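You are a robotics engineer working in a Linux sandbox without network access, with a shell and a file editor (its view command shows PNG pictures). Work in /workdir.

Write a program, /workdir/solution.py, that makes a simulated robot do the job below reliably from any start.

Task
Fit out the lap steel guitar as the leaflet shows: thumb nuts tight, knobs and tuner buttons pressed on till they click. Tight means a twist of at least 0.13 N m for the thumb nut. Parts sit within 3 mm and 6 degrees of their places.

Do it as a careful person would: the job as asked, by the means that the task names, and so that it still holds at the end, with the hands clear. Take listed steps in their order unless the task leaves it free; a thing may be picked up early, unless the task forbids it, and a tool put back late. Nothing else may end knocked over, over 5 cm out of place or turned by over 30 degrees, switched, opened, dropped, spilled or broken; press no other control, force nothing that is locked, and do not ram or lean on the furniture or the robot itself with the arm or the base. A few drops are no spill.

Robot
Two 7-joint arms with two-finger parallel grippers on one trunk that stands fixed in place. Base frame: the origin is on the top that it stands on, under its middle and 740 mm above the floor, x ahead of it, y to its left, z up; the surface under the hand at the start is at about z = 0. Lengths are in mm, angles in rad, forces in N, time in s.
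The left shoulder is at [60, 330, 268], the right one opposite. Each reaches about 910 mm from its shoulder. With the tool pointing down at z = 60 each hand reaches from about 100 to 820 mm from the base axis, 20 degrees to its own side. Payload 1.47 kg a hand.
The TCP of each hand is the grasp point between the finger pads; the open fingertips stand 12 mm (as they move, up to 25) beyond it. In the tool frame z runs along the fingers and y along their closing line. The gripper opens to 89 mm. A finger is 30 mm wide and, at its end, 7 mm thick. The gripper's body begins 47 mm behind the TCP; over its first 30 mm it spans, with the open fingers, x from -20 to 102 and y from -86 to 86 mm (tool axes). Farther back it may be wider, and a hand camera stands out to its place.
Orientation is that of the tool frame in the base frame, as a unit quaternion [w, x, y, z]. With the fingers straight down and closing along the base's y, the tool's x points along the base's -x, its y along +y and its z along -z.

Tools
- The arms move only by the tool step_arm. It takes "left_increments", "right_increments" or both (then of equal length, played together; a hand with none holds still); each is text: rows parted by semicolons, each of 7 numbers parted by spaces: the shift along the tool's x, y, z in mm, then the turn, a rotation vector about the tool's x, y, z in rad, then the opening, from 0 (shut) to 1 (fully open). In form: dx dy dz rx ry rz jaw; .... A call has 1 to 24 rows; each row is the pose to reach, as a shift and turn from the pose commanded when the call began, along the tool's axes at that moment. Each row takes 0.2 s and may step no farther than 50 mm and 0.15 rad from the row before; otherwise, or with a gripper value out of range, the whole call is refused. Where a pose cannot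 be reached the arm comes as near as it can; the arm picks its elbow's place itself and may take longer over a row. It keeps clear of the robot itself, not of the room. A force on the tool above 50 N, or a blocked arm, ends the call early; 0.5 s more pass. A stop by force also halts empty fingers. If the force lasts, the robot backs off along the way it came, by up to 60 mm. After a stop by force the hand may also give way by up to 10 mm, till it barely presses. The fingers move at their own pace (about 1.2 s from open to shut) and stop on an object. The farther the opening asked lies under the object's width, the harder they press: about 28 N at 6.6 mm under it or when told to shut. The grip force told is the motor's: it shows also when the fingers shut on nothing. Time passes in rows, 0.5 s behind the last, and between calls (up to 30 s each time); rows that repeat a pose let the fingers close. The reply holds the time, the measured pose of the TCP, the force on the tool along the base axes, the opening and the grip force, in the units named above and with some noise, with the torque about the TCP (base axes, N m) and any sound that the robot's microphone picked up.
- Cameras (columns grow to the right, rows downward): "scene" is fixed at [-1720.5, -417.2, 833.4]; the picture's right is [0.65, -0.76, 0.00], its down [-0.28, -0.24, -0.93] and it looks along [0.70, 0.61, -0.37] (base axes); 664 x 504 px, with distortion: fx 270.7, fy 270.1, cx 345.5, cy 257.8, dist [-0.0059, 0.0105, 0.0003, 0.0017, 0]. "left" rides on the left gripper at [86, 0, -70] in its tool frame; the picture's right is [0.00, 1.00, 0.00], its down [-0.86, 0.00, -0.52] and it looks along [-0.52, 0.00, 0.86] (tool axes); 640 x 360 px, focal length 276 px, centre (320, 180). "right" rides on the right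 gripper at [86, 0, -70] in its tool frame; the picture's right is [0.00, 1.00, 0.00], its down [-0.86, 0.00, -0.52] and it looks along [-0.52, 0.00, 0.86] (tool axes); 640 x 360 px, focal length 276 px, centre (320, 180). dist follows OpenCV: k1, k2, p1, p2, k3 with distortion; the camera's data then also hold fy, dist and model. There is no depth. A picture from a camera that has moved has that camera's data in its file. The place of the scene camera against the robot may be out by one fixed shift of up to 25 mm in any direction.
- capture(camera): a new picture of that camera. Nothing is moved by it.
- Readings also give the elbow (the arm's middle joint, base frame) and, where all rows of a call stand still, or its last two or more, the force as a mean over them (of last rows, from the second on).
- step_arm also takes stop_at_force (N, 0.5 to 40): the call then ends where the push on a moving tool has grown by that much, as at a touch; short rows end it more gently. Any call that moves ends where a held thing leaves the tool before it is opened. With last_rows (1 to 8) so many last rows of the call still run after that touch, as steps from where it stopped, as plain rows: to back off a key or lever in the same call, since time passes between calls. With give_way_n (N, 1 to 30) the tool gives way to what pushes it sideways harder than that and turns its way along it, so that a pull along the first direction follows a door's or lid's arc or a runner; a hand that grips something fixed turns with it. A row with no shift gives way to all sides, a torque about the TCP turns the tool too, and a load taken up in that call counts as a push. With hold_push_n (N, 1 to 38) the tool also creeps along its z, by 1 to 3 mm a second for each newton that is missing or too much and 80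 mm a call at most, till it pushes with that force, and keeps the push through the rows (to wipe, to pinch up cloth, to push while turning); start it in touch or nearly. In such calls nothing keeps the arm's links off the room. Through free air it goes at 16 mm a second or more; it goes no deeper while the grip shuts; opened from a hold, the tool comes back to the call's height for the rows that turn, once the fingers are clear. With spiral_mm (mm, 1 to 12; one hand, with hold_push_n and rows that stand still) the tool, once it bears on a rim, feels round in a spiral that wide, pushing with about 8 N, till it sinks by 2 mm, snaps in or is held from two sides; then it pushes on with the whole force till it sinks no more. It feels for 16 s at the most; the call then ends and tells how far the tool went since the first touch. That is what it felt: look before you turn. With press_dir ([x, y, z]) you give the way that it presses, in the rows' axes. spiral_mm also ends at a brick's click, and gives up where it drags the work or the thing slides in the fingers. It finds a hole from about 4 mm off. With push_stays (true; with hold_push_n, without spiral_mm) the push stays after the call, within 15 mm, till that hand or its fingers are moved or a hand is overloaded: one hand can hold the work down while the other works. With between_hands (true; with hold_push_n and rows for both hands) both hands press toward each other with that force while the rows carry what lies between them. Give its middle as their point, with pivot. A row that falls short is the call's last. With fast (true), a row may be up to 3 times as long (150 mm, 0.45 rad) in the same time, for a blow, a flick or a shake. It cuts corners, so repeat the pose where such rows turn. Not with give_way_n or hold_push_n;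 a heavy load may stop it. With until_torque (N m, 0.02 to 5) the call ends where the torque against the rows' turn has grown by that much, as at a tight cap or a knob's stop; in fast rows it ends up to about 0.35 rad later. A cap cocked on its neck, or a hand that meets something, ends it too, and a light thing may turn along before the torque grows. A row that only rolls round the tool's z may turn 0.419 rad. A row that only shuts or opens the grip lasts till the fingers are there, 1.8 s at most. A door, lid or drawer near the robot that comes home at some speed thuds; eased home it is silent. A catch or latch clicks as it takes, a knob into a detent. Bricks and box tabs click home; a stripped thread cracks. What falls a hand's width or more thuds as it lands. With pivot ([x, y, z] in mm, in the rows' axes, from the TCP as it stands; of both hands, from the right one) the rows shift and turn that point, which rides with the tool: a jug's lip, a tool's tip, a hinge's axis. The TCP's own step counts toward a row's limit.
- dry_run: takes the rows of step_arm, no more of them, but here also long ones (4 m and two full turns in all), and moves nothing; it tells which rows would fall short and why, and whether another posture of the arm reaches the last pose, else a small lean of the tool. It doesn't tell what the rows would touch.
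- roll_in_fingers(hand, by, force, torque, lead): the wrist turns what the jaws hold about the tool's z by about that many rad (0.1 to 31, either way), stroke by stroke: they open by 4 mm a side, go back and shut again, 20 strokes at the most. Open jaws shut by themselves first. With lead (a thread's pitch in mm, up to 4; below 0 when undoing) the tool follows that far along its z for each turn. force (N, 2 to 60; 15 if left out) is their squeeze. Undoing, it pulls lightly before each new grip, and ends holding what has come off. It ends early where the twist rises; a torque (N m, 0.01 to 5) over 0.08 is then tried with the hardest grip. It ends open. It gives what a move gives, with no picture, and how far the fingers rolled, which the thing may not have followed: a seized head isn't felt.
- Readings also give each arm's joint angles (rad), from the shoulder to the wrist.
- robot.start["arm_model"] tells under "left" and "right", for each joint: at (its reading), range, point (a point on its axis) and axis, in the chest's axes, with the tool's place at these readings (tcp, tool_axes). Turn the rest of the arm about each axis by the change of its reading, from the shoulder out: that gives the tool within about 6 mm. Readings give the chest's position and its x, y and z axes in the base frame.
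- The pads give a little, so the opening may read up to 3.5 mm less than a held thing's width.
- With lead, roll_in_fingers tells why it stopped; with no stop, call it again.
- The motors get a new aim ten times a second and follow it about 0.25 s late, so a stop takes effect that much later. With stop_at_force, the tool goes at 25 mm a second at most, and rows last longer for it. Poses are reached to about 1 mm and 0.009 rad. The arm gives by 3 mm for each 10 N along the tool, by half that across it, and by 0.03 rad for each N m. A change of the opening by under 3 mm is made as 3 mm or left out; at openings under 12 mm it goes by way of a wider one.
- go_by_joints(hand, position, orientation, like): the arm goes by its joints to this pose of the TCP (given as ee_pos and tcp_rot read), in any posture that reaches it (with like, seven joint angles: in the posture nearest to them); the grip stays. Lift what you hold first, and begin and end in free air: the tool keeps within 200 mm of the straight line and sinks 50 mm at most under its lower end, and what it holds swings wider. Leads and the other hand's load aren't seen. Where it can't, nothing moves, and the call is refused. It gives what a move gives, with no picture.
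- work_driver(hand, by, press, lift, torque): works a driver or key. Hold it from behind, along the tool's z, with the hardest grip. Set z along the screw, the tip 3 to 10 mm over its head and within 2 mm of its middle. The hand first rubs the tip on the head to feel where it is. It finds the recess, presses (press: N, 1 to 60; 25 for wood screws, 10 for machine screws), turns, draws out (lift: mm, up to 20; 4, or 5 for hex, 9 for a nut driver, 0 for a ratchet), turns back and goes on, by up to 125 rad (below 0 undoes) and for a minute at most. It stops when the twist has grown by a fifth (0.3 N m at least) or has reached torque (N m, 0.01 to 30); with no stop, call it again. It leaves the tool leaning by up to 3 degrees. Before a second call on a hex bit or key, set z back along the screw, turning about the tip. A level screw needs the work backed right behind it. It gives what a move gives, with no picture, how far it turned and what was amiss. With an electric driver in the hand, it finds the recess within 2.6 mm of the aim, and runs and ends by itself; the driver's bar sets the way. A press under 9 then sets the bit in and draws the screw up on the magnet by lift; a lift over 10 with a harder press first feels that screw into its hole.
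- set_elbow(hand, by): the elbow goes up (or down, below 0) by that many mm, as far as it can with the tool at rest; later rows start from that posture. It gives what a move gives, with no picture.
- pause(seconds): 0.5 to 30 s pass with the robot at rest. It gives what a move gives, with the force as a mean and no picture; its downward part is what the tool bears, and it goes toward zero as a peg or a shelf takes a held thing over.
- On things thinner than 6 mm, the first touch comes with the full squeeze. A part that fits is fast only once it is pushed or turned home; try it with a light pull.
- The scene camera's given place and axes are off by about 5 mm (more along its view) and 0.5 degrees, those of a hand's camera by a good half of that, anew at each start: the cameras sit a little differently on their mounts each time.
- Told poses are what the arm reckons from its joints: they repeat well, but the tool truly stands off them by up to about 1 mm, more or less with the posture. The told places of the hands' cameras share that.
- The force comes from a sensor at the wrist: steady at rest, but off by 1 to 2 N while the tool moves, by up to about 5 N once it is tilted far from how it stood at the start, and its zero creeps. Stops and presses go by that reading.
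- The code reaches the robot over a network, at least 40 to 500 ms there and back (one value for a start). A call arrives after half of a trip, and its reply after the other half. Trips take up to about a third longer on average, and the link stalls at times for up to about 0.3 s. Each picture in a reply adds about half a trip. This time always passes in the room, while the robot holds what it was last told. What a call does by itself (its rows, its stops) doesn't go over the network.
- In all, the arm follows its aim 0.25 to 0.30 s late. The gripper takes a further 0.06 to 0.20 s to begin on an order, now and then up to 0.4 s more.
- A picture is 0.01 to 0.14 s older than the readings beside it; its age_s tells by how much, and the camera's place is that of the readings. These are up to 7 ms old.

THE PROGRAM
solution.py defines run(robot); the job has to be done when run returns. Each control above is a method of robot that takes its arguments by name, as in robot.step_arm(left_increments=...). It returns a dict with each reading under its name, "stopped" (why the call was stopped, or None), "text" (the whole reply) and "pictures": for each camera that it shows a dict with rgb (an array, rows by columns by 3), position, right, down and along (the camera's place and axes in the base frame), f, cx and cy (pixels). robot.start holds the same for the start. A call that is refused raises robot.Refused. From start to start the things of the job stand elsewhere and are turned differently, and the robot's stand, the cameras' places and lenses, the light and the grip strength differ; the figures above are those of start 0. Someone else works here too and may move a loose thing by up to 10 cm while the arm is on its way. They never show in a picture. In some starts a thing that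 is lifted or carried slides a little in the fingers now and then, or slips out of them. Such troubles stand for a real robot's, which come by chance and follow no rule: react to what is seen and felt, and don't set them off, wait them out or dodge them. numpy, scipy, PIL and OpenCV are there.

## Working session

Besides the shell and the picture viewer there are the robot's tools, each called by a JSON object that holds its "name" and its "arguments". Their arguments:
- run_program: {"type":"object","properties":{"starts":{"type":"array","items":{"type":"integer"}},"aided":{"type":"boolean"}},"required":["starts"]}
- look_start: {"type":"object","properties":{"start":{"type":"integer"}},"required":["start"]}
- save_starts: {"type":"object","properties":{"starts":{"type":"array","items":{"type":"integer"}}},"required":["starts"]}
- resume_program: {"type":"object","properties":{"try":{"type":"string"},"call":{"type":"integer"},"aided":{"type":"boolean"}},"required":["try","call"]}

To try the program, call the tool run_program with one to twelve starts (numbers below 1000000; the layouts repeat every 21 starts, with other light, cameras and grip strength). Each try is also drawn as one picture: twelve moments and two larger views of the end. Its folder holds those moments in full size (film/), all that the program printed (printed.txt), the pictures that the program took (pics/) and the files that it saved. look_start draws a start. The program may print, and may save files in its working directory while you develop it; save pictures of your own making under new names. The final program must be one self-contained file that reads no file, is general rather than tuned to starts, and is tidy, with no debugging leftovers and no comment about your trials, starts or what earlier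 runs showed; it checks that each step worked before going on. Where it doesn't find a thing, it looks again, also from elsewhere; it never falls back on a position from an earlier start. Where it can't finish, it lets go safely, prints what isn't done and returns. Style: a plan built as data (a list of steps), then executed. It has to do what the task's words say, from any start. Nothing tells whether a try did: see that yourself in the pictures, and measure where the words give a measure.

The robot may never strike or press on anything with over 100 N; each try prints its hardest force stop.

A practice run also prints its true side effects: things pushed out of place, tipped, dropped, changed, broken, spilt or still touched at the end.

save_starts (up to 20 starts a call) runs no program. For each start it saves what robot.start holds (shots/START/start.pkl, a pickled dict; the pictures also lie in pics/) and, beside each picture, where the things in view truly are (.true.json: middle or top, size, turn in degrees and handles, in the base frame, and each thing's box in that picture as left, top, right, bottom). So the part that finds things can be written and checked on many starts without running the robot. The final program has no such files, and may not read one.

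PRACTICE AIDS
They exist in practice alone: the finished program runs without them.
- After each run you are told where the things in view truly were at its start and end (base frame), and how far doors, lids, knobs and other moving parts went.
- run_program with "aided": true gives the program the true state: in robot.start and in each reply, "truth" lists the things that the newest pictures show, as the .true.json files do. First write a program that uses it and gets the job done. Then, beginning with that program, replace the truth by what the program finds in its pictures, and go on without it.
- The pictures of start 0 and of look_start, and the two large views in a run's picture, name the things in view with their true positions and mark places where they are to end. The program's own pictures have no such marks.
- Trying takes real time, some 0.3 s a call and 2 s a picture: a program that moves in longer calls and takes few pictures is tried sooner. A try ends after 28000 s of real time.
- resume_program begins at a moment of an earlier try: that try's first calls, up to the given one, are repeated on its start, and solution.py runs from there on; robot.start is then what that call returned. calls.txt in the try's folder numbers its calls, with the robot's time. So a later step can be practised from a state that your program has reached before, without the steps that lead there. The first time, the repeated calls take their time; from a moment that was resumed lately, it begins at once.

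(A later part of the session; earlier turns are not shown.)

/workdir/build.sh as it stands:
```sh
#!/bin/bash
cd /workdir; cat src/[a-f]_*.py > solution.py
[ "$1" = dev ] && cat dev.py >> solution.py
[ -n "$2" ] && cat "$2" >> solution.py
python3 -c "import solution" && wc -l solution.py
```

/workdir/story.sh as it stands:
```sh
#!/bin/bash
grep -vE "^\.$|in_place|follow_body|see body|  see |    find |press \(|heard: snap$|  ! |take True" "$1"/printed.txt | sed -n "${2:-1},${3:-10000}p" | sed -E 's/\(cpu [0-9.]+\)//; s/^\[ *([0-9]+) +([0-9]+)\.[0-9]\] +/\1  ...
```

{"name": "run_program", "arguments": {"starts": [1,3,8,9,11], "aided": true}}

```text
start 1: the program ran to its end; ended at 953 s after 553 calls; force stops 0; side effects: none; picture: runs/042_start1/film.png
truly, at the start (base frame, mm): fretboard middle [260.0, 235.0, 15.0], turned -90.0 degrees; pickup middle [235.0, -42.0, 15.0], turned -5.0 degrees; pickup surround middle [205.0, -149.0, 5.0], turned 23.0 degrees; control plate middle [109.0, -76.0, 14.0], turned -96.0 degrees; lap steel body middle [372.0, 55.0, 30.0], turned -90.0 degrees; long batten rest middle [260.0, 235.0, 6.0], turned -90.0 degrees; leaflet middle [598.0, 87.0, 133.0], turned -94.0 degrees; packet of strings middle [330.0, 570.0, 9.0], turned -82.0 degrees; tin of wax middle [330.0, -470.0, 16.0], turned -90.0 degrees
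truly, at the end (base frame, mm): fretboard middle [372.0, 88.0, 43.0], turned -90.0 degrees; bone nut bar middle [164.0, 77.0, 12.0], turned 11.0 degrees; pickup middle [372.0, -218.0, 41.0], turned -90.0 degrees; pickup surround middle [372.0, -218.0, 45.0], turned -90.0 degrees; control plate middle [109.0, -76.0, 14.0], turned -96.0 degrees; bridge middle [373.0, -282.0, 49.0], turned 90.0 degrees; thumb nut middle [104.0, -164.0, 7.0], turned -104.0 degrees; thumb nut middle [222.0, -151.0, 7.0], turned -14.0 degrees; control knob middle [172.0, 1.0, 9.0], turned -68.0 degrees; control knob middle [175.0, -72.0, 9.0], turned -84.0 degrees; tuner button middle [162.0, 418.0, 10.0], turned -124.0 degrees; tuner button middle [163.0, 374.0, 10.0], turned -86.0 degrees; tuner button middle [104.0, 161.0, 10.0], turned -62.0 degrees; tuner button middle [140.0, 139.0, 10.0], turned -88.0 degrees; tuner button middle [174.0, 191.0, 10.0], turned -101.0 degrees; short batten rest middle [109.0, -76.0, 6.0], turned -96.0 degrees
------------------------------------------------------------------------------------------------------------------------------------------------------------------------------------------------------------------------------------------------------------------------------------------------------------------------------------------------------------------------------------------------------------------------------------------------------------------------------------------------------------------------------------------------------------------------------------------------------------------------------------------------------------------------------------------------------------------------------------------------------------------------------------------------------------------------------------------------------------------------------------------------------------------------------------------------------------------------------------------------------------------------------------------------------------------------------------------------------------------------------------------------------------------------------------------------------------------------------------------------------------------------------------------------------------------------------------------------------------------------------------------------------------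----------------------------------------------------------------------------------------------------------------------------------------------------------------------------------------------------------------------------------------------------------------------------------------------------------------------------------------------------------------------------------------------------------------------------------------------------------------------------------------------------------------------------------------------------------------------------------------------------------------------------------------------------------------------------------------------------------------------------------------------------------------------------------------------------------------------------------------------------------------------------------------------------------------------------------------------------------------------------------------------------------------------------------------------------------------------------------------------------------------------------------------------------------
[552  952.8] end; real 981 s

start 3: the program ran to its end; ended at 951 s after 570 calls; force stops 0; side effects: none; picture: runs/042_start3/film.png
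truly, at the start (base frame, mm): fretboard middle [210.0, 285.0, 15.0], turned -90.0 degrees; bone nut bar middle [127.0, 116.0, 12.0], turned 21.0 degrees; pickup middle [188.0, 11.0, 15.0], turned 7.0 degrees; pickup surround middle [184.0, -96.0, 5.0], turned 8.0 degrees; control plate middle [90.0, -118.0, 14.0], turned -79.0 degrees; bridge middle [199.0, -252.0, 9.0], turned 9.0 degrees; lap steel body middle [322.0, 105.0, 30.0], turned -90.0 degrees; leaflet middle [525.0, 242.0, 133.0], turned -92.0 degrees; packet of strings middle [280.0, 620.0, 9.0], turned -82.0 degrees
truly, at the end (base frame, mm): fretboard middle [322.0, 138.0, 43.0], turned -90.0 degrees; bone nut bar middle [127.0, 116.0, 12.0], turned 21.0 degrees; pickup middle [322.0, -168.0, 41.0], turned 90.0 degrees; pickup surround middle [322.0, -167.0, 45.0], turned 90.0 degrees; control plate middle [90.0, -118.0, 14.0], turned -79.0 degrees; bridge middle [322.0, -232.0, 49.0], turned -90.0 degrees; thumb nut middle [175.0, -68.0, 7.0], turned -65.0 degrees; control knob middle [87.0, 11.0, 9.0], turned -91.0 degrees; control knob middle [87.0, -29.0, 9.0], turned -99.0 degrees; tuner button middle [127.0, 446.0, 10.0], turned -84.0 degrees; tuner button middle [96.0, 259.0, 10.0], turned -59.0 degrees; tuner button middle [100.0, 201.0, 10.0], turned -94.0 degrees; tuner button middle [65.0, 94.0, 10.0], turned -106.0 degrees; short batten rest middle [90.0, -118.0, 6.0], turned -79.0 degrees; lap steel body middle [322.0, 105.0, 30.0], turned -90.0 degrees; tin of wax middle [280.0, -420.0, 16.0], turned -90.0 degrees
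------------------------------------------------------------------------------------------------------------------------------------------------------------------------------------------------------------------------------------------------------------------------------------------------------------------------------------------------------------------------------------------------------------------------------------------------------------------------------------------------------------------------------------------------------------------------------------------------------------------------------------------------------------------------------------------------------------------------------------------------------------------------------------------------------------------------------------------------------------------------------------------------------------------------------------------------------------------------------------------------------------------------------------------------------------------------------------------------------------------------------------------------------------------------------------------------------------------------------------------------------------------------------------------------------------------------------------------------------------------------------------------------------------------------------------------------------------------------------------------------------------------------------------------------------------------------------------------------------------------------------------------------------------------------------------------------------------------------------------------------------------------------------------------------------------------------------------------------------------------------------------------------------------------------------------------------------------------------------------------------------------------------------------------------------------------------------------------------------------------------------------------------------------------------------------------------------------------------------------------------------------------------------------------------------------------------------------------------------------------------------------------------------------------------------------------------------------------------------------------------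----------------------------------------------------------------------
[569  950.5] end; real 985 s

start 8: the program ran to its end; ended at 952 s after 511 calls; force stops 0; side effects: steel knob0 is still touched; picture: runs/042_start8/film.png
truly, at the start (base frame, mm): fretboard middle [260.0, 135.0, 15.0], turned -90.0 degrees; bone nut bar middle [188.0, -17.0, 12.0], turned 16.0 degrees; pickup middle [258.0, -130.0, 15.0], turned 0.0 degrees; pickup surround middle [214.0, -237.0, 5.0], turned 0.0 degrees; control plate middle [89.0, -133.0, 14.0], turned -68.0 degrees; bridge middle [230.0, -400.0, 9.0], turned 11.0 degrees; leaflet middle [595.0, -1.0, 133.0], turned -87.0 degrees; lap steel body middle [372.0, -45.0, 30.0], turned -90.0 degrees; tin of wax middle [330.0, -570.0, 16.0], turned -90.0 degrees
truly, at the end (base frame, mm): fretboard middle [374.0, -13.0, 43.0], turned -90.0 degrees; bone nut bar middle [188.0, -17.0, 12.0], turned 16.0 degrees; pickup middle [373.0, -318.0, 41.0], turned -90.0 degrees; pickup surround middle [373.0, -318.0, 45.0], turned -90.0 degrees; control plate middle [89.0, -133.0, 14.0], turned -68.0 degrees; bridge middle [373.0, -382.0, 49.0], turned 90.0 degrees; thumb nut middle [183.0, -337.0, 7.0], turned -78.0 degrees; control knob middle [261.0, -194.0, 15.0], turned 16.0 degrees; control knob middle [179.0, -154.0, 9.0], turned -70.0 degrees; lap steel body middle [374.0, -45.0, 30.0], turned -90.0 degrees; short batten rest middle [89.0, -133.0, 6.0], turned -68.0 degrees; long batten rest middle [260.0, 135.0, 6.0], turned -90.0 degrees; banded pack of coasters middle [340.0, 770.0, 12.0], turned -90.0 degrees; leaflet middle [595.0, -1.0, 133.0], turned -87.0 degrees; tin of wax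 middle [330.0, -570.0, 16.0], turned -90.0 degrees; wooden muddler middle [334.0, 900.0, 75.0], turned -90.0 degrees
--------------------------------------------------------------------------------------------------------------------------------------------------------------------------------------------------------------------------------------------------------------------------------------------------------------------------------------------------------------------------------------------------------------------------------------------------------------------------------------------------------------------------------------------------------------------------------------------------------------------------------------------------------------------------------------------------------------------------------------------------------------------------------------------------------------------------------------------------------------------------------------------------------------------------------------------------------------------------------------------------------------------------------------------------------------------------------------------------------------------------------------------------------------------------------------------------------------------------------------------------------------------------------------------------------------------------------------------------------------------------------------------------------------------------------------------------------------------------------------------------------------------------------------------------------------------------------------------------------------------------------------------------------------------------------------------------------------------------------------------------------------------------------------------------------------------------------------------------------------------------------------------------------------------------------------------------------------------------------------------------------------------------------------------------------------------------------------------------------------------------------------------------------------------------------------------------------------------------------------------------------------------------------------------------------------------------------------------------------------------------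--------------------------------------------------------------------------------------------------------------------------------------------------------------------------------------------
[506  952.4] end; real 976 s

start 9: the program ran to its end; ended at 950 s after 469 calls; force stops 0; side effects: steel button5 is still touched; picture: runs/042_start9/film.png
truly, at the start (base frame, mm): fretboard middle [210.0, 185.0, 15.0], turned -90.0 degrees; pickup middle [204.0, -86.0, 15.0], turned 10.0 degrees; pickup surround middle [154.0, -193.0, 5.0], turned -12.0 degrees; control plate middle [74.0, -115.0, 14.0], turned -72.0 degrees; control knob middle [139.0, -95.0, 9.0], turned -72.0 degrees; leaflet middle [527.0, 39.0, 133.0], turned -88.0 degrees; lap steel body middle [322.0, 5.0, 30.0], turned -90.0 degrees
truly, at the end (base frame, mm): fretboard middle [322.0, 38.0, 43.0], turned -90.0 degrees; bone nut bar middle [92.0, 52.0, 12.0], turned 8.0 degrees; pickup middle [322.0, -268.0, 41.0], turned -90.0 degrees; pickup surround middle [322.0, -268.0, 45.0], turned -90.0 degrees; control plate middle [73.0, -113.0, 14.0], turned -70.0 degrees; bridge middle [322.0, -332.0, 49.0], turned 89.0 degrees; thumb nut middle [158.0, -285.0, 7.0], turned -112.0 degrees; control knob middle [129.0, 26.0, 9.0], turned -78.0 degrees; control knob middle [139.0, -95.0, 9.0], turned -72.0 degrees; tuner button middle [224.0, -110.0, 86.0], turned -118.0 degrees; lap steel body middle [322.0, 5.0, 30.0], turned -90.0 degrees; short batten rest middle [74.0, -115.0, 6.0], turned -72.0 degrees; tin of wax middle [280.0, -520.0, 16.0], turned -90.0 degrees; long batten rest middle [210.0, 185.0, 6.0], turned -90.0 degrees; leaflet middle [527.0, 39.0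, 133.0], turned -88.0 degrees
-----------------------------------------------------------------------------------------------------------------------------------------------------------------------------------------------------------------------------------------------------------------------------------------------------------------------------------------------------------------------------------------------------------------------------------------------------------------------------------------------------------------------------------------------------------------------------------------------------------------------------------------------------------------------------------------------------------------------------------------------------------------------------------------------------------------------------------------------------------------------------------------------------------------------------------------------------------------------------------------------------------------------------------------------------------------------------------------------------------------------------------------------------------------------------------------------------------------------------------------------------------------------------------------------------------------------------------------------------------------------------------------------------------------------------------------------------------------------------------------------------------------------------------------------------------------------------------------------------------------------------------------------------------------------------------------------------------------------------------------------------------------------------------------------------------------------------------------------------------------------------------------------------------------------------------------------------------------------------------------------------------------------------------------------------------------------------------------------------------------------------------------------------------------------------------------------------------------------------------------------------------------------------------------------------------------------------------------------------------------------------------------------------------------------------------------------------------------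-----------------------------------------------------------------------------------------------------
[468  950.2] end; real 960 s

start 11: the program ran to its end; ended at 951 s after 486 calls; force stops 0; side effects: none; picture: runs/042_start11/film.png
truly, at the start (base frame, mm): fretboard middle [260.0, 235.0, 15.0], turned -90.0 degrees; bone nut bar middle [140.0, -30.0, 12.0], turned 10.0 degrees; pickup middle [231.0, -36.0, 15.0], turned 6.0 degrees; pickup surround middle [250.0, -139.0, 5.0], turned -1.0 degrees; control plate middle [163.0, -157.0, 14.0], turned -74.0 degrees; lap steel body middle [372.0, 55.0, 30.0], turned -90.0 degrees; leaflet middle [600.0, 64.0, 133.0], turned -88.0 degrees; tin of wax middle [330.0, -470.0, 16.0], turned -90.0 degrees; packet of strings middle [330.0, 570.0, 9.0], turned -82.0 degrees
truly, at the end (base frame, mm): fretboard middle [372.0, 88.0, 43.0], turned -90.0 degrees; bone nut bar middle [140.0, -30.0, 12.0], turned 10.0 degrees; pickup middle [372.0, -218.0, 41.0], turned -90.0 degrees; pickup surround middle [372.0, -218.0, 45.0], turned -90.0 degrees; control plate middle [163.0, -157.0, 14.0], turned -74.0 degrees; bridge middle [372.0, -282.0, 49.0], turned -90.0 degrees; thumb nut middle [251.0, -165.0, 8.0], turned -143.0 degrees; control knob middle [184.0, -11.0, 9.0], turned -118.0 degrees; control knob middle [183.0, -66.0, 9.0], turned -88.0 degrees; tuner button middle [114.0, 259.0, 10.0], turned -116.0 degrees; tuner button middle [97.0, 175.0, 10.0], turned -62.0 degrees; tuner button middle [108.0, 131.0, 10.0], turned -55.0 degrees; tuner button middle [186.0, 102.0, 10.0], turned -117.0 degrees; tuner button middle [148.0, 121.0, 10.0], turned -83.0 degrees; short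 batten rest middle [163.0, -157.0, 6.0], turned -74.0 degrees; lap steel body middle [372.0, 55.0, 30.0], turned -90.0 degrees
----------------------------------------------------------------------------------------------------------------------------------------------------------------------------------------------------------------------------------------------------------------------------------------------------------------------------------------------------------------------------------------------------------------------------------------------------------------------------------------------------------------------------------------------------------------------------------------------------------------------------------------------------------------------------------------------------------------------------------------------------------------------------------------------------------------------------------------------------------------------------------------------------------------------------------------------------------------------------------------------------------------------------------------------------------------------------------------------------------------------------------------------------------------------------------------------------------------------------------------------------------------------------------------------------------------------------------------------------------------------------------------------------------------------------------------------------------------------------------------------------------------------------------------------------------------------------------------------------------------------------------------------------------------------------------------------------------------------------------------------------------------------------------------------------------------------------------------------------------------------------------------------------------------------------------------------------------------------------------------------------------------------------------------------------------------------------------------------------------------------------------------------------------------------------------------------------------------------------------------------------------------------------------------------------------------------------------------------------------------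------------------------------------------------------------------------------------------------------------------------------------------------------------------------------------------------------
[485  950.7] end; real 921 s
```

```bash
cd /workdir; for s in 1 3 8 9 11; do echo "== $s"; ./story.sh runs/042_start$s | grep -E "PUT|DROP|PUSHED|PINCH|drag_clear|Trouble|sort_in|choose NONE|REFUSED|stopped" | grep -v practice | sed -E 's/ err\[.*//; s/thumb nut|control knob|tuner button//' | cut -c1-120 | head -48; done
```

```text
== 1
122 PUT upright
136 sort_in  (247.0 -175.6 0.0 y4.7 t0.0) loose
141 PUSHED 32.7566682272802
154 sort_in  (280.1 -175.1 0 y-0.2 t0.0) loose
157 choose NONE 
157 PINCH ('right', '(269.4 -174.8 27.0 y0 t180.0)', np.float64(24.7), array([-24.,   0.,   0.]))
165 drag_clear  (257.8 -175.2 0.9 y-0.2 t0.0) 
179 sort_in  (256.5 -175.5 0.0 y-7.1 t0.0) loose
195 PUT upright
209 sort_in  (294.5 38.7 0.0 y-11.8 t0.0) loose
214 PUSHED 32.93151253876562
227 sort_in  (325.9 38.4 0.0 y-11.1 t0.0) loose
227 choose NONE 
227 PINCH ('left', '(312.9 38.4 27.0 y0 t180.0)', np.float64(25.0), array([-24.,   0.,   0.]))
237 drag_clear  (301.9 38.7 -0.4 y-11.1 t0.0) 
251 sort_in  (300.5 38.4 0 y-5.1 t0.0) loose
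264 REFUSED go_by_joints it found no way there; nothing moved
265 DROP (316.1 78.9 39.2 y-39.4 t45.1)
Trouble with the  at (-30, -337): the part slipped out of the fingers.
281 sort_in  (321.4 77.6 0.8 y6.0 t1.8) loose
286 PUSHED 6.073083826149848
299 sort_in  (326.8 77.3 0.0 y-6.3 t0.0) loose
299 choose NONE 
299 PINCH ('left', '(316.0 77.3 27.0 y0 t180.0)', np.float64(24.9), array([-15.43, -18.39,   0.  ]))
309 drag_clear  (312.0 59.0 0.8 y-6.3 t0.0) 
323 sort_in  (311.2 58.7 0 y0.8 t0.0) loose
338 DROP (305.8 48.0 42.7 y59.9 t50.1)
Trouble with the  at (-30, -337): the part slipped out of the fingers.
356 sort_in  (307.7 52.2 0.0 y-8.4 t0.0) loose
361 PUSHED 19.701787031133485
374 sort_in  (326.4 51.9 0.0 y-7.2 t0.0) loose
374 choose NONE 
374 PINCH ('left', '(315.8 51.9 27.0 y0 t180.0)', np.float64(25.0), array([-24.,   0.,   0.]))
384 drag_clear  (302.5 51.6 0.4 y-7.2 t0.0) 
398 sort_in  (302.0 51.9 -0.7 y-0.9 t2.1) loose
428 sort_in  (275.4 -25.5 0 y142.4 t0.0) loose
441 DROP (236.0 -175.1 39.9 y-29.9 t44.8)
Trouble with the  at (-30, -337): the part slipped out of the fingers.
457 sort_in  (267.1 -185.8 9.1 y152.7 t90.5) loose
462 PUSHED 7.202617176534545
475 sort_in  (275.8 -185.2 8.4 y-18.8 t90.0) loose
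475 choose NONE 
475 PINCH ('right', '(260.1 -172.7 27.0 y-18.0 t180.0)', np.float64(21.3), array([-22.83,   7.42,   0.  ]))
483 drag_clear  (253.2 -177.7 8.8 y-18.8 t90.0) 
497 sort_in  (252.6 -178.0 8.5 y-19.2 t92.1) loose
528 sort_in  (225.5 -156.5 8.9 y178.8 t92.2) loose
541 REFUSED go_by_joints it found no way there; nothing moved
== 3
127 PUT upright
141 sort_in  (243.7 86.3 0 y29.5 t0.0) loose
146 PUSHED 33.04095051981595
159 sort_in  (275.5 85.5 0 y-6.5 t0.0) loose
196 PUT upright
210 sort_in  (227.9 3.9 0.0 y-22.0 t0.0) loose
215 PUSHED 30.35867821486719
228 sort_in  (259.5 4.8 0.0 y-22.4 t0.0) loose
256 DROP (225.0 69.6 40.6 y29.8 t50.2)
Trouble with the  at (-30, -337): the part slipped out of the fingers.
272 sort_in  (227.6 77.7 8.0 y124.6 t90.3) loose
277 PUSHED 41.54665558547647
290 sort_in  (269.1 80.6 9.4 y90.9 t91.0) loose
321 sort_in  (228.6 29.1 7.4 y133.8 t87.9) loose
354 sort_in  (174.7 -97.3 0 y-0.7 t0.0) loose
365 DROP (176.2 -99.9 41.4 y140.3 t50.1)
Trouble with the  at (-30, -337): the part slipped out of the fingers.
382 sort_in  (174.3 -102.7 0 y-1.8 t0.0) loose
388 PUSHED 51.30269708168243
401 sort_in  (229.2 -102.2 0.0 y-1.9 t0.0) loose
427 ~ step_arm stopped in row 4 (right hand): the held thing left the tool
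Trouble with the  at (-30, -337): the part slipped out of the fingers.
440 sort_in  (158.7 -71.3 8.5 y28.2 t91.4) loose
472 sort_in  (175.0 -106.6 7.6 y-0.2 t87.4) loose
484 REFUSED go_by_joints it found no way there; nothing moved
506 sort_in  (174.0 -97.3 13.8 y-1.8 t175.7) loose  
541 sort_in  (197.9 41.6 8.4 y1.5 t88.6) loose
555 REFUSED go_by_joints it found no way there; nothing moved
== 8
136 PUT upright
143 sort_in  (271.9 -162.4 0.0 y-44.0 t0.0) loose
154 DROP (313.5 -70.6 40.6 y-99.7 t50.0)
Trouble with the  at (64, -217): the part slipped out of the fingers.
163 sort_in  (306.6 -80.7 10.9 y81.9 t85.1) loose
168 PUSHED 9.297772285557222
174 sort_in  (315.9 -79.5 11.7 y88.9 t89.5) loose
182 ~ step_arm stopped in row 1 (right hand): the held thing left the tool
Trouble with the  at (64, -217): the fingers did not close on the part.
194 sort_in  (316.4 -84.5 11.7 y86.9 t89.9) loose
202 ~ step_arm stopped in row 1 (right hand): the held thing left the tool
Trouble with the  at (64, -217): the fingers did not close on the part.
214 sort_in  (314.8 -94.2 11.4 y105.8 t89.3) loose
214 choose NONE 
214 PINCH None
221 drag_clear  (279.8 -94.2 11.4 y105.8 t89.3) 
227 sort_in  (307.3 -97.2 0 y-6.9 t0.0) loose
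245 PUT upright
252 sort_in  (289.8 -111.4 0.0 y-12.2 t0.0) loose
263 DROP (256.3 -142.9 38.7 y140.5 t45.0)
Trouble with the  at (64, -217): the part slipped out of the fingers.
272 sort_in  (204.6 -182.3 11.5 y167.6 t89.5) loose
296 sort_in  (249.8 -182.7 11.4 y179.8 t90.5) loose
307 REFUSED go_by_joints it found no way there; nothing moved
321 sort_in  (249.8 -178.0 0.0 y-9.4 t0.0) loose
332 REFUSED go_by_joints it found no way there; nothing moved
333 DROP (261.8 -168.2 38.2 y35.4 t44.9)
Trouble with the  at (64, -217): the part slipped out of the fingers.
342 sort_in  (267.1 -160.0 0.0 y-6.7 t0.0) loose
358 PUT upright
365 sort_in  (294.2 -48.8 0.0 y1.4 t0.0) loose
376 DROP (305.8 -86.3 40.4 y-117.3 t50.1)
Trouble with the  at (64, -217): the part slipped out of the fingers.
385 sort_in  (315.0 -115.5 18.1 y0.1 t177.5) loose
396 REFUSED go_by_joints it found no way there; nothing moved
410 sort_in  (248.8 -138.4 11.1 y-1.5 t85.3) loose
412 REFUSED go_by_joints it found no way there; nothing moved
428 REFUSED go_by_joints it found no way there; nothing moved
Trouble with the  at (64, -217): a pose was out of reach.
430 REFUSED go_by_joints it found no way there; nothing moved
444 sort_in  (247.6 -138.4 11.0 y0.5 t87.0) loose
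470 sort_in  (247.7 -150.8 0.0 y-10.5 t0.0) loose
486 PUT upright
493 sort_in  (280.9 -134.7 0 y-29.2 t0.0) loose
== 9
80 choose NONE 
87 sort_in pickup surround (198.9 -232.4 0 y78.9 t0.0) loose
87 choose NONE 
87 PINCH None
91 drag_clear pickup surround (181.4 -202.1 0 y78.9 t0.0) 
97 sort_in pickup surround (181.4 -202.4 -0.9 y-101.3 t0.7) loose
151 PUT upright
158 sort_in  (244.2 -43.3 0.0 y-7.6 t0.0) loose
163 PUSHED 33.34713862210424
169 sort_in  (275.7 -44.2 0.0 y3.9 t0.0) loose
169 choose NONE 
169 PINCH ('left', '(264.4 -43.0 27.0 y-6.0 t180.0)', np.float64(22.8), array([-23.87,   2.51,   0.  ]))
177 drag_clear  (252.0 -42.2 -0.3 y3.9 t0.0) 
184 sort_in  (252.4 -42.1 0 y-3.7 t0.0) loose
200 PUT upright
207 sort_in  (243.4 -41.9 0 y-4.7 t0.0) loose
212 PUSHED 34.20426368065141
218 sort_in  (275.8 -42.8 0.0 y-10.2 t0.0) loose
218 choose NONE 
218 PINCH ('left', '(265.2 -41.7 27.0 y-6.0 t180.0)', np.float64(23.0), array([-23.87,   2.51,   0.  ]))
226 drag_clear  (252.5 -40.2 0.6 y-10.2 t0.0) 
233 sort_in  (252.5 -39.9 0 y-3.5 t0.0) loose
249 PUT upright
256 sort_in  (243.8 -33.7 0.0 y22.5 t0.0) loose
261 PUSHED 33.787218311680675
267 sort_in  (276.1 -34.4 0.0 y20.3 t0.0) loose
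267 choose NONE 
267 PINCH ('right', '(263.3 -34.4 27.0 y0 t180.0)', np.float64(22.9), array([-24.,   0.,   0.]))
277 drag_clear  (252.5 -34.3 0.5 y20.3 t0.0) 
284 sort_in  (252.3 -34.5 0 y20.2 t0.0) loose
297 DROP (238.7 -86.7 41.5 y-32.6 t50.1)
Trouble with the  at (28, 357): the part slipped out of the fingers.
318 sort_in  (236.3 5.6 6.9 y-179.5 t85.1) loose
323 PUSHED 41.48441957531469
329 sort_in  (250.6 2.7 6.9 y175.7 t85.3) loose
340 REFUSED go_by_joints it found no way there; nothing moved
355 sort_in  (197.8 -48.3 0.0 y11.1 t0.0) loose
366 DROP (199.0 -127.8 38.6 y-160.7 t44.7)
Trouble with the  at (28, 357): the part slipped out of the fingers.
379 sort_in  (109.9 -167.0 8.2 y153.5 t90.2) loose
406 sort_in  (217.0 -6.3 6.5 y137.0 t86.4) loose
430 sort_in  (224.0 -9.1 7.0 y-178.8 t87.5) loose
441 REFUSED go_by_joints it found no way there; nothing moved
455 sort_in  (199.8 -76.1 0.0 y4.7 t0.0) loose
== 11
131 PUT upright
145 sort_in  (246.4 -183.3 1.1 y-18.4 t1.0) loose
150 PUSHED 32.22399681552518
163 sort_in  (279.8 -182.3 1.0 y-13.5 t2.1) loose
163 choose NONE 
163 PINCH ('right', '(269.4 -182.5 27.7 y0 t180.0)', np.float64(25.5), array([-24.,   0.,   0.]))
171 drag_clear  (255.5 -181.7 1.1 y-13.5 t2.1) 
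185 sort_in  (255.6 -181.6 0.0 y-19.2 t0.0) loose
201 PUT upright
215 sort_in  (293.8 32.0 1.2 y-17.4 t2.5) loose
220 PUSHED 32.85208203556337
233 sort_in  (325.9 32.7 1.2 y-4.7 t1.9) loose
233 choose NONE 
233 PINCH ('left', '(314.9 32.5 28.0 y0 t180.0)', np.float64(25.3), array([-24.,   0.,   0.]))
243 drag_clear  (302.1 33.8 1.1 y-4.7 t1.9) 
257 sort_in  (301.1 33.5 0 y-6.0 t0.0) loose
275 PUT upright
289 sort_in  (276.4 -50.2 1.0 y-21.5 t2.3) loose
294 PUSHED 30.166129101031288
307 sort_in  (308.5 -50.6 0.0 y-19.8 t0.0) loose
336 DROP (313.4 54.5 43.2 y-150.0 t50.2)
Trouble with the  at (-30, -337): the part slipped out of the fingers.
353 sort_in  (309.4 15.2 9.9 y79.6 t90.4) loose
358 PUSHED 24.593374600370296
371 sort_in  (333.9 16.2 9.8 y89.2 t89.2) loose
371 choose NONE 
371 PINCH ('left', '(310.0 16.3 27.8 y0 t180.0)', np.float64(25.1), array([-24.,   0.,   0.]))
381 drag_clear  (309.7 16.7 9.2 y89.2 t89.2) 
395 sort_in  (309.9 16.1 8.2 y-91.7 t88.9) loose
406 REFUSED go_by_joints it found no way there; nothing moved
428 sort_in  (273.2 -24.1 0 y-4.8 t0.0) loose
441 REFUSED go_by_joints it found no way there; nothing moved
442 DROP (255.9 -189.4 41.1 y-127.8 t44.9)
Trouble with the  at (-30, -337): the part slipped out of the fingers.
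458 sort_in  (279.4 -170.0 9.3 y-139.9 t91.9) loose
458 choose NONE 
458 PINCH ('right', '(266.7 -164.6 27.0 y0 t180.0)', np.float64(29.1), array([-24.,   0.,   0.]))
466 drag_clear  (256.7 -170.2 9.0 y-139.9 t91.9) 
480 sort_in  (255.3 -169.7 9.9 y34.9 t90.2) loose
```

```bash
cd /workdir && ./build.sh && awk 'length>120' solution.py | wc -l && python3 -m pyflakes solution.py 2>&1 | head; python3 -c "
print([(s,s%21) for s in (1052,1075,1097,1119,1142,1166,1188,1211,1233,1255,1277,1299)])"; cp solution.py sol_043.py
```

```text
2032 solution.py
0
python3.13: No module named pyflakes
[(1052, 2), (1075, 4), (1097, 5), (1119, 6), (1142, 8), (1166, 11), (1188, 12), (1211, 14), (1233, 15), (1255, 16), (1277, 17), (1299, 18)]
```

{"name": "run_program", "arguments": {"starts": [1052,1075,1097,1119,1142,1166,1188,1211,1233,1255,1277,1299]}}

```text
start 1052: the program ran to its end; ended at 1229 s after 588 calls; force stops 0; side effects: none; picture: runs/043_start1052/film.png
truly, at the start (base frame, mm): fretboard middle [260.0, 235.0, 15.0], turned -90.0 degrees; pickup middle [229.0, -23.0, 15.0], turned -6.0 degrees; pickup surround middle [236.0, -124.0, 5.0], turned 6.0 degrees; control plate middle [151.0, -168.0, 14.0], turned -107.0 degrees; lap steel body middle [372.0, 55.0, 30.0], turned -90.0 degrees; long batten rest middle [260.0, 235.0, 6.0], turned -90.0 degrees; leaflet middle [582.0, 50.0, 133.0], turned -87.0 degrees; short batten rest middle [151.0, -168.0, 6.0], turned -107.0 degrees; tin of wax middle [330.0, -470.0, 16.0], turned -90.0 degrees
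truly, at the end (base frame, mm): fretboard middle [372.0, 88.0, 43.0], turned -90.0 degrees; pickup middle [372.0, -218.0, 41.0], turned -90.0 degrees; pickup surround middle [371.0, -217.0, 45.0], turned -90.0 degrees; control plate middle [435.0, -192.0, 42.0], turned 90.0 degrees; bridge middle [371.0, -281.0, 48.0], turned -90.0 degrees; thumb nut middle [341.0, -282.0, 59.0], turned -94.0 degrees; thumb nut middle [401.0, -282.0, 59.0], turned -49.0 degrees; control knob middle [435.0, -162.0, 54.0], turned -118.0 degrees; control knob middle [435.0, -222.0, 54.0], turned -121.0 degrees; packet of strings middle [330.0, 570.0, 9.0], turned -82.0 degrees; tin of wax middle [330.0, -470.0, 16.0], turned -90.0 degrees; long batten rest middle [260.0, 235.0, 6.0], turned -90.0 degrees; banded pack of coasters middle [340.0, 870.0, 12.0], turned -90.0 degrees
The guitar is fitted out.

start 1075: the program ran to its end; ended at 1153 s after 559 calls; force stops 0; side effects: none; picture: runs/043_start1075/film.png
truly, at the start (base frame, mm): fretboard middle [260.0, 235.0, 15.0], turned -90.0 degrees; bone nut bar middle [140.0, 95.0, 12.0], turned -6.0 degrees; pickup middle [229.0, -44.0, 15.0], turned -8.0 degrees; pickup surround middle [217.0, -160.0, 5.0], turned -10.0 degrees; control plate middle [134.0, -158.0, 14.0], turned -68.0 degrees; bridge middle [232.0, -265.0, 9.0], turned 1.0 degrees; thumb nut middle [155.0, -263.0, 7.0], turned -100.0 degrees; thumb nut middle [272.0, -374.0, 7.0], turned -60.0 degrees; control knob middle [176.0, -7.0, 9.0], turned -92.0 degrees; control knob middle [128.0, -20.0, 9.0], turned -103.0 degrees; tuner button middle [166.0, 386.0, 10.0], turned -86.0 degrees; tuner button middle [92.0, 239.0,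 10.0], turned -111.0 degrees; tuner button middle [197.0, 348.0, 10.0], turned -61.0 degrees; tuner button middle [163.0, 237.0, 10.0], turned -69.0 degrees; tuner button middle [144.0, 196.0, 10.0], turned -118.0 degrees; tuner button middle [197.0, 38.0, 10.0], turned -59.0 degrees
truly, at the end (base frame, mm): fretboard middle [372.0, 88.0, 43.0], turned -90.0 degrees; bone nut bar middle [372.0, 300.0, 44.0], turned 90.0 degrees; pickup middle [372.0, -218.0, 41.0], turned -90.0 degrees; pickup surround middle [372.0, -218.0, 45.0], turned -90.0 degrees; control plate middle [435.0, -192.0, 42.0], turned 90.0 degrees; bridge middle [371.0, -282.0, 48.0], turned -90.0 degrees; thumb nut middle [402.0, -282.0, 59.0], turned -138.0 degrees; thumb nut middle [342.0, -282.0, 59.0], turned -27.0 degrees; control knob middle [436.0, -162.0, 54.0], turned -122.0 degrees; control knob middle [436.0, -222.0, 54.0], turned -148.0 degrees; tuner button middle [400.0, 340.0, 59.0], turned -57.0 degrees; tuner button middle [344.0, 340.0, 59.0], turned 39.0 degrees; tuner button middle [344.0, 376.0, 59.0], turned -46.0 degrees; tuner button middle [344.0, 412.0, 59.0], turned -8.0 degrees; tuner button middle [400.0, 376.0, 59.0], turned 2.0 degrees; tuner button middle [400.0, 412.0, 59.0], turned 16.0 degrees
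The guitar is fitted out.

start 1097: the program ran to its end; ended at 1049 s after 530 calls; force stops 0; side effects: none; picture: runs/043_start1097/film.png
truly, at the start (base frame, mm): fretboard middle [260.0, 235.0, 15.0], turned -90.0 degrees; pickup surround middle [217.0, -164.0, 5.0], turned -5.0 degrees; lap steel body middle [372.0, 55.0, 30.0], turned -90.0 degrees; long batten rest middle [260.0, 235.0, 6.0], turned -90.0 degrees; leaflet middle [593.0, 114.0, 133.0], turned -97.0 degrees; packet of strings middle [330.0, 570.0, 9.0], turned -82.0 degrees; tin of wax middle [330.0, -470.0, 16.0], turned -90.0 degrees
truly, at the end (base frame, mm): fretboard middle [372.0, 88.0, 43.0], turned -90.0 degrees; pickup middle [372.0, -218.0, 41.0], turned -90.0 degrees; pickup surround middle [371.0, -218.0, 45.0], turned -90.0 degrees; control plate middle [435.0, -193.0, 42.0], turned 90.0 degrees; bridge middle [372.0, -282.0, 48.0], turned 90.0 degrees; thumb nut middle [401.0, -282.0, 59.0], turned -166.0 degrees; thumb nut middle [341.0, -282.0, 59.0], turned -102.0 degrees; control knob middle [435.0, -222.0, 54.0], turned 172.0 degrees; control knob middle [436.0, -162.0, 54.0], turned -118.0 degrees; packet of strings middle [330.0, 570.0, 9.0], turned -82.0 degrees; tin of wax middle [330.0, -470.0, 16.0], turned -90.0 degrees; long batten rest middle [260.0, 235.0, 6.0], turned -90.0 degrees; banded pack of coasters middle [340.0, 870.0, 12.0], turned -90.0 degrees
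The guitar is fitted out.

start 1119: the program ran to its end; ended at 1205 s after 563 calls; force stops 0; side effects: none; picture: runs/043_start1119/film.png
truly, at the start (base frame, mm): fretboard middle [260.0, 235.0, 15.0], turned -90.0 degrees; pickup middle [252.0, -48.0, 15.0], turned 1.0 degrees; pickup surround middle [206.0, -154.0, 5.0], turned 4.0 degrees; control plate middle [98.0, -90.0, 14.0], turned -105.0 degrees; control knob middle [163.0, -8.0, 9.0], turned -83.0 degrees; control knob middle [204.0, -70.0, 9.0], turned -77.0 degrees; lap steel body middle [372.0, 55.0, 30.0], turned -90.0 degrees; leaflet middle [591.0, 187.0, 133.0], turned -86.0 degrees; long batten rest middle [260.0, 235.0, 6.0], turned -90.0 degrees; short batten rest middle [98.0, -90.0, 6.0], turned -105.0 degrees
truly, at the end (base frame, mm): fretboard middle [371.0, 88.0, 43.0], turned -90.0 degrees; pickup middle [372.0, -218.0, 41.0], turned -90.0 degrees; pickup surround middle [371.0, -218.0, 45.0], turned -90.0 degrees; control plate middle [435.0, -192.0, 42.0], turned 90.0 degrees; bridge middle [372.0, -282.0, 48.0], turned 90.0 degrees; thumb nut middle [341.0, -282.0, 59.0], turned -161.0 degrees; thumb nut middle [401.0, -282.0, 59.0], turned -111.0 degrees; control knob middle [436.0, -222.0, 54.0], turned -157.0 degrees; control knob middle [436.0, -162.0, 54.0], turned -92.0 degrees; packet of strings middle [330.0, 570.0, 9.0], turned -82.0 degrees; tin of wax middle [330.0, -470.0, 16.0], turned -90.0 degrees; long batten rest middle [260.0, 235.0, 6.0], turned -90.0 degrees; banded pack of coasters middle [340.0, 870.0, 12.0], turned -90.0 degrees
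The guitar is fitted out.

start 1142: the program ran to its end; ended at 1161 s after 519 calls; force stops 0; side effects: none; picture: runs/043_start1142/film.png
truly, at the start (base frame, mm): fretboard middle [260.0, 135.0, 15.0], turned -90.0 degrees; pickup middle [258.0, -130.0, 15.0], turned 0.0 degrees; pickup surround middle [214.0, -237.0, 5.0], turned 0.0 degrees; control plate middle [89.0, -133.0, 14.0], turned -68.0 degrees; bridge middle [230.0, -400.0, 9.0], turned 11.0 degrees; leaflet middle [595.0, -1.0, 133.0], turned -87.0 degrees; lap steel body middle [372.0, -45.0, 30.0], turned -90.0 degrees; tin of wax middle [330.0, -570.0, 16.0], turned -90.0 degrees
truly, at the end (base frame, mm): fretboard middle [372.0, -13.0, 43.0], turned -90.0 degrees; pickup middle [371.0, -318.0, 41.0], turned -90.0 degrees; pickup surround middle [372.0, -319.0, 45.0], turned -90.0 degrees; control plate middle [436.0, -292.0, 42.0], turned 90.0 degrees; bridge middle [371.0, -382.0, 48.0], turned 90.0 degrees; thumb nut middle [402.0, -382.0, 59.0], turned -16.0 degrees; thumb nut middle [342.0, -382.0, 59.0], turned -67.0 degrees; control knob middle [436.0, -262.0, 54.0], turned -150.0 degrees; control knob middle [436.0, -322.0, 54.0], turned -129.0 degrees; tin of wax middle [330.0, -570.0, 16.0], turned -90.0 degrees; packet of strings middle [330.0, 470.0, 9.0], turned -82.0 degrees; banded pack of coasters middle [340.0, 770.0, 12.0], turned -90.0 degrees; wooden muddler middle [334.0, 900.0, 75.0], turned -90.0 degrees
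The guitar is fitted out.

start 1166: the program ran to its end; ended at 1213 s after 536 calls; force stops 0; side effects: none; picture: runs/043_start1166/film.png
truly, at the start (base frame, mm): fretboard middle [260.0, 235.0, 15.0], turned -90.0 degrees; bone nut bar middle [140.0, -30.0, 12.0], turned 10.0 degrees; pickup middle [231.0, -36.0, 15.0], turned 6.0 degrees; pickup surround middle [250.0, -139.0, 5.0], turned -1.0 degrees; control plate middle [163.0, -157.0, 14.0], turned -74.0 degrees; lap steel body middle [372.0, 55.0, 30.0], turned -90.0 degrees; long batten rest middle [260.0, 235.0, 6.0], turned -90.0 degrees; leaflet middle [600.0, 64.0, 133.0], turned -88.0 degrees
truly, at the end (base frame, mm): fretboard middle [372.0, 88.0, 43.0], turned -90.0 degrees; pickup middle [371.0, -218.0, 41.0], turned -90.0 degrees; pickup surround middle [371.0, -218.0, 45.0], turned -90.0 degrees; control plate middle [435.0, -193.0, 42.0], turned -90.0 degrees; bridge middle [371.0, -282.0, 48.0], turned -90.0 degrees; thumb nut middle [401.0, -282.0, 59.0], turned -165.0 degrees; thumb nut middle [341.0, -282.0, 59.0], turned -76.0 degrees; control knob middle [435.0, -222.0, 54.0], turned 137.0 degrees; control knob middle [435.0, -162.0, 54.0], turned -118.0 degrees; packet of strings middle [330.0, 570.0, 9.0], turned -82.0 degrees; tin of wax middle [330.0, -470.0, 16.0], turned -90.0 degrees; long batten rest middle [260.0, 235.0, 6.0], turned -90.0 degrees; banded pack of coasters middle [340.0, 870.0, 12.0], turned -90.0 degrees
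The guitar is fitted out.

start 1188: the program ran to its end; ended at 1054 s after 556 calls; force stops 0; side effects: none; picture: runs/043_start1188/film.png
truly, at the start (base frame, mm): fretboard middle [260.0, 135.0, 15.0], turned -90.0 degrees; bone nut bar middle [191.0, -39.0, 12.0], turned 17.0 degrees; pickup middle [251.0, -124.0, 15.0], turned 10.0 degrees; bridge middle [233.0, -391.0, 9.0], turned -4.0 degrees; tin of wax middle [330.0, -570.0, 16.0], turned -90.0 degrees; leaflet middle [592.0, 12.0, 133.0], turned -97.0 degrees; lap steel body middle [372.0, -45.0, 30.0], turned -90.0 degrees; long batten rest middle [260.0, 135.0, 6.0], turned -90.0 degrees
truly, at the end (base frame, mm): fretboard middle [371.0, -12.0, 43.0], turned -90.0 degrees; pickup middle [372.0, -318.0, 41.0], turned -90.0 degrees; pickup surround middle [371.0, -318.0, 45.0], turned -89.0 degrees; control plate middle [435.0, -292.0, 42.0], turned -90.0 degrees; bridge middle [372.0, -382.0, 48.0], turned 90.0 degrees; thumb nut middle [401.0, -382.0, 59.0], turned -46.0 degrees; thumb nut middle [341.0, -382.0, 59.0], turned -92.0 degrees; control knob middle [435.0, -262.0, 54.0], turned -127.0 degrees; control knob middle [435.0, -322.0, 54.0], turned -177.0 degrees; tin of wax middle [330.0, -570.0, 16.0], turned -90.0 degrees; banded pack of coasters middle [340.0, 770.0, 12.0], turned -90.0 degrees; short batten rest middle [138.0, -250.0, 6.0], turned -85.0 degrees; wooden muddler middle [334.0, 900.0, 75.0], turned -90.0 degrees
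The guitar is fitted out.

start 1211: the program ran to its end; ended at 1360 s after 721 calls; force stops 0; side effects: none; picture: runs/043_start1211/film.png
truly, at the start (base frame, mm): fretboard middle [260.0, 135.0, 15.0], turned -90.0 degrees; bone nut bar middle [154.0, -17.0, 12.0], turned 27.0 degrees; pickup middle [248.0, -123.0, 15.0], turned 17.0 degrees; pickup surround middle [230.0, -226.0, 5.0], turned -1.0 degrees; control plate middle [112.0, -214.0, 14.0], turned -75.0 degrees; bridge middle [240.0, -359.0, 9.0], turned 20.0 degrees; leaflet middle [580.0, -6.0, 133.0], turned -93.0 degrees; tin of wax middle [330.0, -570.0, 16.0], turned -90.0 degrees; lap steel body middle [372.0, -45.0, 30.0], turned -90.0 degrees
truly, at the end (base frame, mm): fretboard middle [372.0, -12.0, 43.0], turned -90.0 degrees; pickup middle [371.0, -318.0, 41.0], turned -90.0 degrees; pickup surround middle [372.0, -318.0, 45.0], turned -90.0 degrees; control plate middle [436.0, -293.0, 42.0], turned 90.0 degrees; bridge middle [372.0, -382.0, 48.0], turned -90.0 degrees; thumb nut middle [342.0, -382.0, 59.0], turned -67.0 degrees; thumb nut middle [402.0, -382.0, 59.0], turned -55.0 degrees; control knob middle [436.0, -262.0, 54.0], turned -137.0 degrees; control knob middle [436.0, -322.0, 54.0], turned -152.0 degrees; tin of wax middle [330.0, -570.0, 16.0], turned -90.0 degrees; banded pack of coasters middle [340.0, 770.0, 12.0], turned -90.0 degrees; wooden muddler middle [334.0, 900.0, 75.0], turned -90.0 degrees; short batten rest middle [112.0, -214.0, 6.0], turned -75.0 degrees
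Trouble with the fretboard at (0, 32) on the body: the part slipped out of the fingers.
Trouble with the fretboard at (0, 32) on the body: the part slipped out of the fingers.
Trouble with the pickup at (0, -273) on the body: the part slipped out of the fingers.
Trouble with the bridge at (0, -337) on the body: the part slipped out of the fingers.
The guitar is fitted out.

start 1233: the program ran to its end; ended at 1129 s after 578 calls; force stops 0; side effects: none; picture: runs/043_start1233/film.png
truly, at the start (base frame, mm): fretboard middle [260.0, 235.0, 15.0], turned -90.0 degrees; pickup middle [260.0, -45.0, 15.0], turned 1.0 degrees; pickup surround middle [240.0, -172.0, 5.0], turned -12.0 degrees; control plate middle [161.0, -142.0, 14.0], turned -79.0 degrees; lap steel body middle [372.0, 55.0, 30.0], turned -90.0 degrees; leaflet middle [591.0, 16.0, 133.0], turned -88.0 degrees; tin of wax middle [330.0, -470.0, 16.0], turned -90.0 degrees
truly, at the end (base frame, mm): fretboard middle [372.0, 88.0, 43.0], turned -90.0 degrees; pickup middle [372.0, -218.0, 41.0], turned -90.0 degrees; pickup surround middle [372.0, -218.0, 45.0], turned -90.0 degrees; control plate middle [436.0, -192.0, 42.0], turned -90.0 degrees; bridge middle [371.0, -282.0, 48.0], turned 90.0 degrees; thumb nut middle [402.0, -282.0, 59.0], turned -153.0 degrees; thumb nut middle [342.0, -282.0, 59.0], turned -138.0 degrees; control knob middle [436.0, -222.0, 54.0], turned -156.0 degrees; control knob middle [436.0, -162.0, 54.0], turned -116.0 degrees; packet of strings middle [330.0, 570.0, 9.0], turned -82.0 degrees; tin of wax middle [330.0, -470.0, 16.0], turned -90.0 degrees; long batten rest middle [260.0, 235.0, 6.0], turned -90.0 degrees; banded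 pack of coasters middle [340.0, 870.0, 12.0], turned -90.0 degrees
The guitar is fitted out.

start 1255: the program ran to its end; ended at 1099 s after 604 calls; force stops 0; side effects: none; picture: runs/043_start1255/film.png
truly, at the start (base frame, mm): fretboard middle [260.0, 135.0, 15.0], turned -90.0 degrees; bone nut bar middle [150.0, -58.0, 12.0], turned 0.0 degrees; pickup middle [248.0, -147.0, 15.0], turned -11.0 degrees; pickup surround middle [214.0, -272.0, 5.0], turned -5.0 degrees; control plate middle [108.0, -224.0, 14.0], turned -97.0 degrees; control knob middle [195.0, -91.0, 9.0], turned -84.0 degrees; control knob middle [189.0, -150.0, 9.0], turned -71.0 degrees; tuner button middle [68.0, 227.0, 10.0], turned -70.0 degrees; tuner button middle [78.0, 166.0, 10.0], turned -72.0 degrees; tuner button middle [99.0, 69.0, 10.0], turned -84.0 degrees; tuner button middle [150.0, 1.0, 10.0], turned -109.0 degrees; tuner button middle [109.0, 33.0, 10.0], turned -57.0 degrees; tuner button middle [154.0, 82.0, 10.0], turned -99.0 degrees; leaflet middle [601.0, -71.0, 133.0], turned -86.0 degrees; lap steel body middle [372.0, -45.0, 30.0], turned -90.0 degrees; long batten rest middle [260.0, 135.0, 6.0], turned -90.0 degrees
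truly, at the end (base frame, mm): fretboard middle [372.0, -12.0, 43.0], turned -90.0 degrees; bone nut bar middle [372.0, 200.0, 44.0], turned -90.0 degrees; pickup middle [372.0, -318.0, 41.0], turned -90.0 degrees; pickup surround middle [372.0, -318.0, 45.0], turned -90.0 degrees; control plate middle [436.0, -292.0, 42.0], turned -90.0 degrees; bridge middle [371.0, -382.0, 48.0], turned 90.0 degrees; thumb nut middle [341.0, -382.0, 59.0], turned -43.0 degrees; thumb nut middle [401.0, -382.0, 59.0], turned -90.0 degrees; control knob middle [436.0, -262.0, 54.0], turned -114.0 degrees; control knob middle [435.0, -322.0, 54.0], turned -163.0 degrees; tuner button middle [344.0, 240.0, 59.0], turned -71.0 degrees; tuner button middle [400.0, 276.0, 59.0], turned -71.0 degrees; tuner button middle [344.0, 312.0, 59.0], turned -100.0 degrees; tuner button middle [400.0, 240.0, 59.0], turned -139.0 degrees; tuner button middle [344.0, 276.0, 59.0], turned -117.0 degrees; tuner button middle [400.0, 312.0, 59.0], turned -25.0 degrees
The guitar is fitted out.

start 1277: the program ran to its end; ended at 1198 s after 559 calls; force stops 0; side effects: none; picture: runs/043_start1277/film.png
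truly, at the start (base frame, mm): fretboard middle [260.0, 135.0, 15.0], turned -90.0 degrees; pickup middle [247.0, -151.0, 15.0], turned 0.0 degrees; leaflet middle [599.0, 62.0, 133.0], turned -87.0 degrees; lap steel body middle [372.0, -45.0, 30.0], turned -90.0 degrees; tin of wax middle [330.0, -570.0, 16.0], turned -90.0 degrees
truly, at the end (base frame, mm): fretboard middle [371.0, -12.0, 43.0], turned -90.0 degrees; pickup middle [371.0, -318.0, 41.0], turned -90.0 degrees; pickup surround middle [370.0, -317.0, 45.0], turned -90.0 degrees; control plate middle [435.0, -292.0, 42.0], turned -90.0 degrees; bridge middle [372.0, -382.0, 48.0], turned 90.0 degrees; thumb nut middle [401.0, -382.0, 59.0], turned -115.0 degrees; thumb nut middle [341.0, -382.0, 59.0], turned -43.0 degrees; control knob middle [435.0, -262.0, 54.0], turned -100.0 degrees; control knob middle [435.0, -322.0, 54.0], turned -149.0 degrees; tin of wax middle [330.0, -570.0, 16.0], turned -90.0 degrees; packet of strings middle [330.0, 470.0, 9.0], turned -82.0 degrees; banded pack of coasters middle [340.0, 770.0, 12.0], turned -90.0 degrees; wooden muddler middle [334.0, 900.0, 75.0], turned -90.0 degrees
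Trouble with the control plate at (64, -247) on the body: the part slipped out of the fingers.
The guitar is fitted out.

start 1299: the program ran to its end; ended at 1196 s after 627 calls; force stops 0; side effects: none; picture: runs/043_start1299/film.png
truly, at the start (base frame, mm): fretboard middle [210.0, 185.0, 15.0], turned -90.0 degrees; pickup middle [193.0, -92.0, 15.0], turned 9.0 degrees; pickup surround middle [193.0, -212.0, 5.0], turned 1.0 degrees; control plate middle [112.0, -214.0, 14.0], turned -102.0 degrees; bridge middle [188.0, -365.0, 9.0], turned -7.0 degrees; leaflet middle [522.0, -5.0, 133.0], turned -90.0 degrees; lap steel body middle [322.0, 5.0, 30.0], turned -90.0 degrees; short batten rest middle [112.0, -214.0, 6.0], turned -102.0 degrees; tin of wax middle [280.0, -520.0, 16.0], turned -90.0 degrees
truly, at the end (base frame, mm): fretboard middle [322.0, 38.0, 43.0], turned -90.0 degrees; bone nut bar middle [322.0, 250.0, 44.0], turned -90.0 degrees; pickup middle [321.0, -268.0, 41.0], turned -90.0 degrees; pickup surround middle [321.0, -269.0, 45.0], turned -90.0 degrees; control plate middle [385.0, -243.0, 42.0], turned -90.0 degrees; bridge middle [322.0, -332.0, 48.0], turned 90.0 degrees; thumb nut middle [351.0, -332.0, 59.0], turned 107.0 degrees; thumb nut middle [291.0, -332.0, 59.0], turned -71.0 degrees; control knob middle [385.0, -272.0, 54.0], turned -87.0 degrees; control knob middle [385.0, -212.0, 54.0], turned -65.0 degrees; tuner button middle [294.0, 290.0, 59.0], turned 44.0 degrees; tuner button middle [294.0, 362.0, 59.0], turned 3.0 degrees; tuner button middle [350.0, 290.0, 59.0], turned 180.0 degrees; tuner button middle [294.0, 326.0, 59.0], turned -177.0 degrees; tuner button middle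 [350.0, 362.0, 59.0], turned -28.0 degrees; tuner button middle [350.0, 326.0, 59.0], turned -94.0 degrees
The guitar is fitted out.
```

```bash
cd /workdir && ls runs/043_start1052 runs/043_start1052/film && ls runs/043_start1052/pics | tail -12 && python3 -c "
from PIL import Image
print(Image.open('runs/043_start1052/film.png').size)" && cat runs/043_start1052/pics/$(ls runs/043_start1052/pics | grep json | tail -1) | head -c 600
```

```text
runs/043_start1052:
calls.txt
film
film.png
pics
printed.txt
solution.py

runs/043_start1052/film:
00_0s.png
01_28s.png
02_86s.png
03_111s.png
04_160s.png
05_203s.png
06_287s.png
07_456s.png
08_719s.png
09_888s.png
10_1153s.png
11_1229s.png
610_left.json
610_left.png
618_left.json
618_left.png
629_left.json
629_left.png
632_left.json
632_left.png
634_left.json
634_left.png
636_left.json
636_left.png
(1280, 1000)
{"position": [369.5, -96.1, 214.8], "right": [1.0, 0.0041, 0.0013], "down": [0.0019, -0.6927, 0.7212], "along": [0.0039, -0.7212, -0.6927], "f": 276.4, "cx": 320.0, "cy": 180.0, "age_s": 0.042}
```

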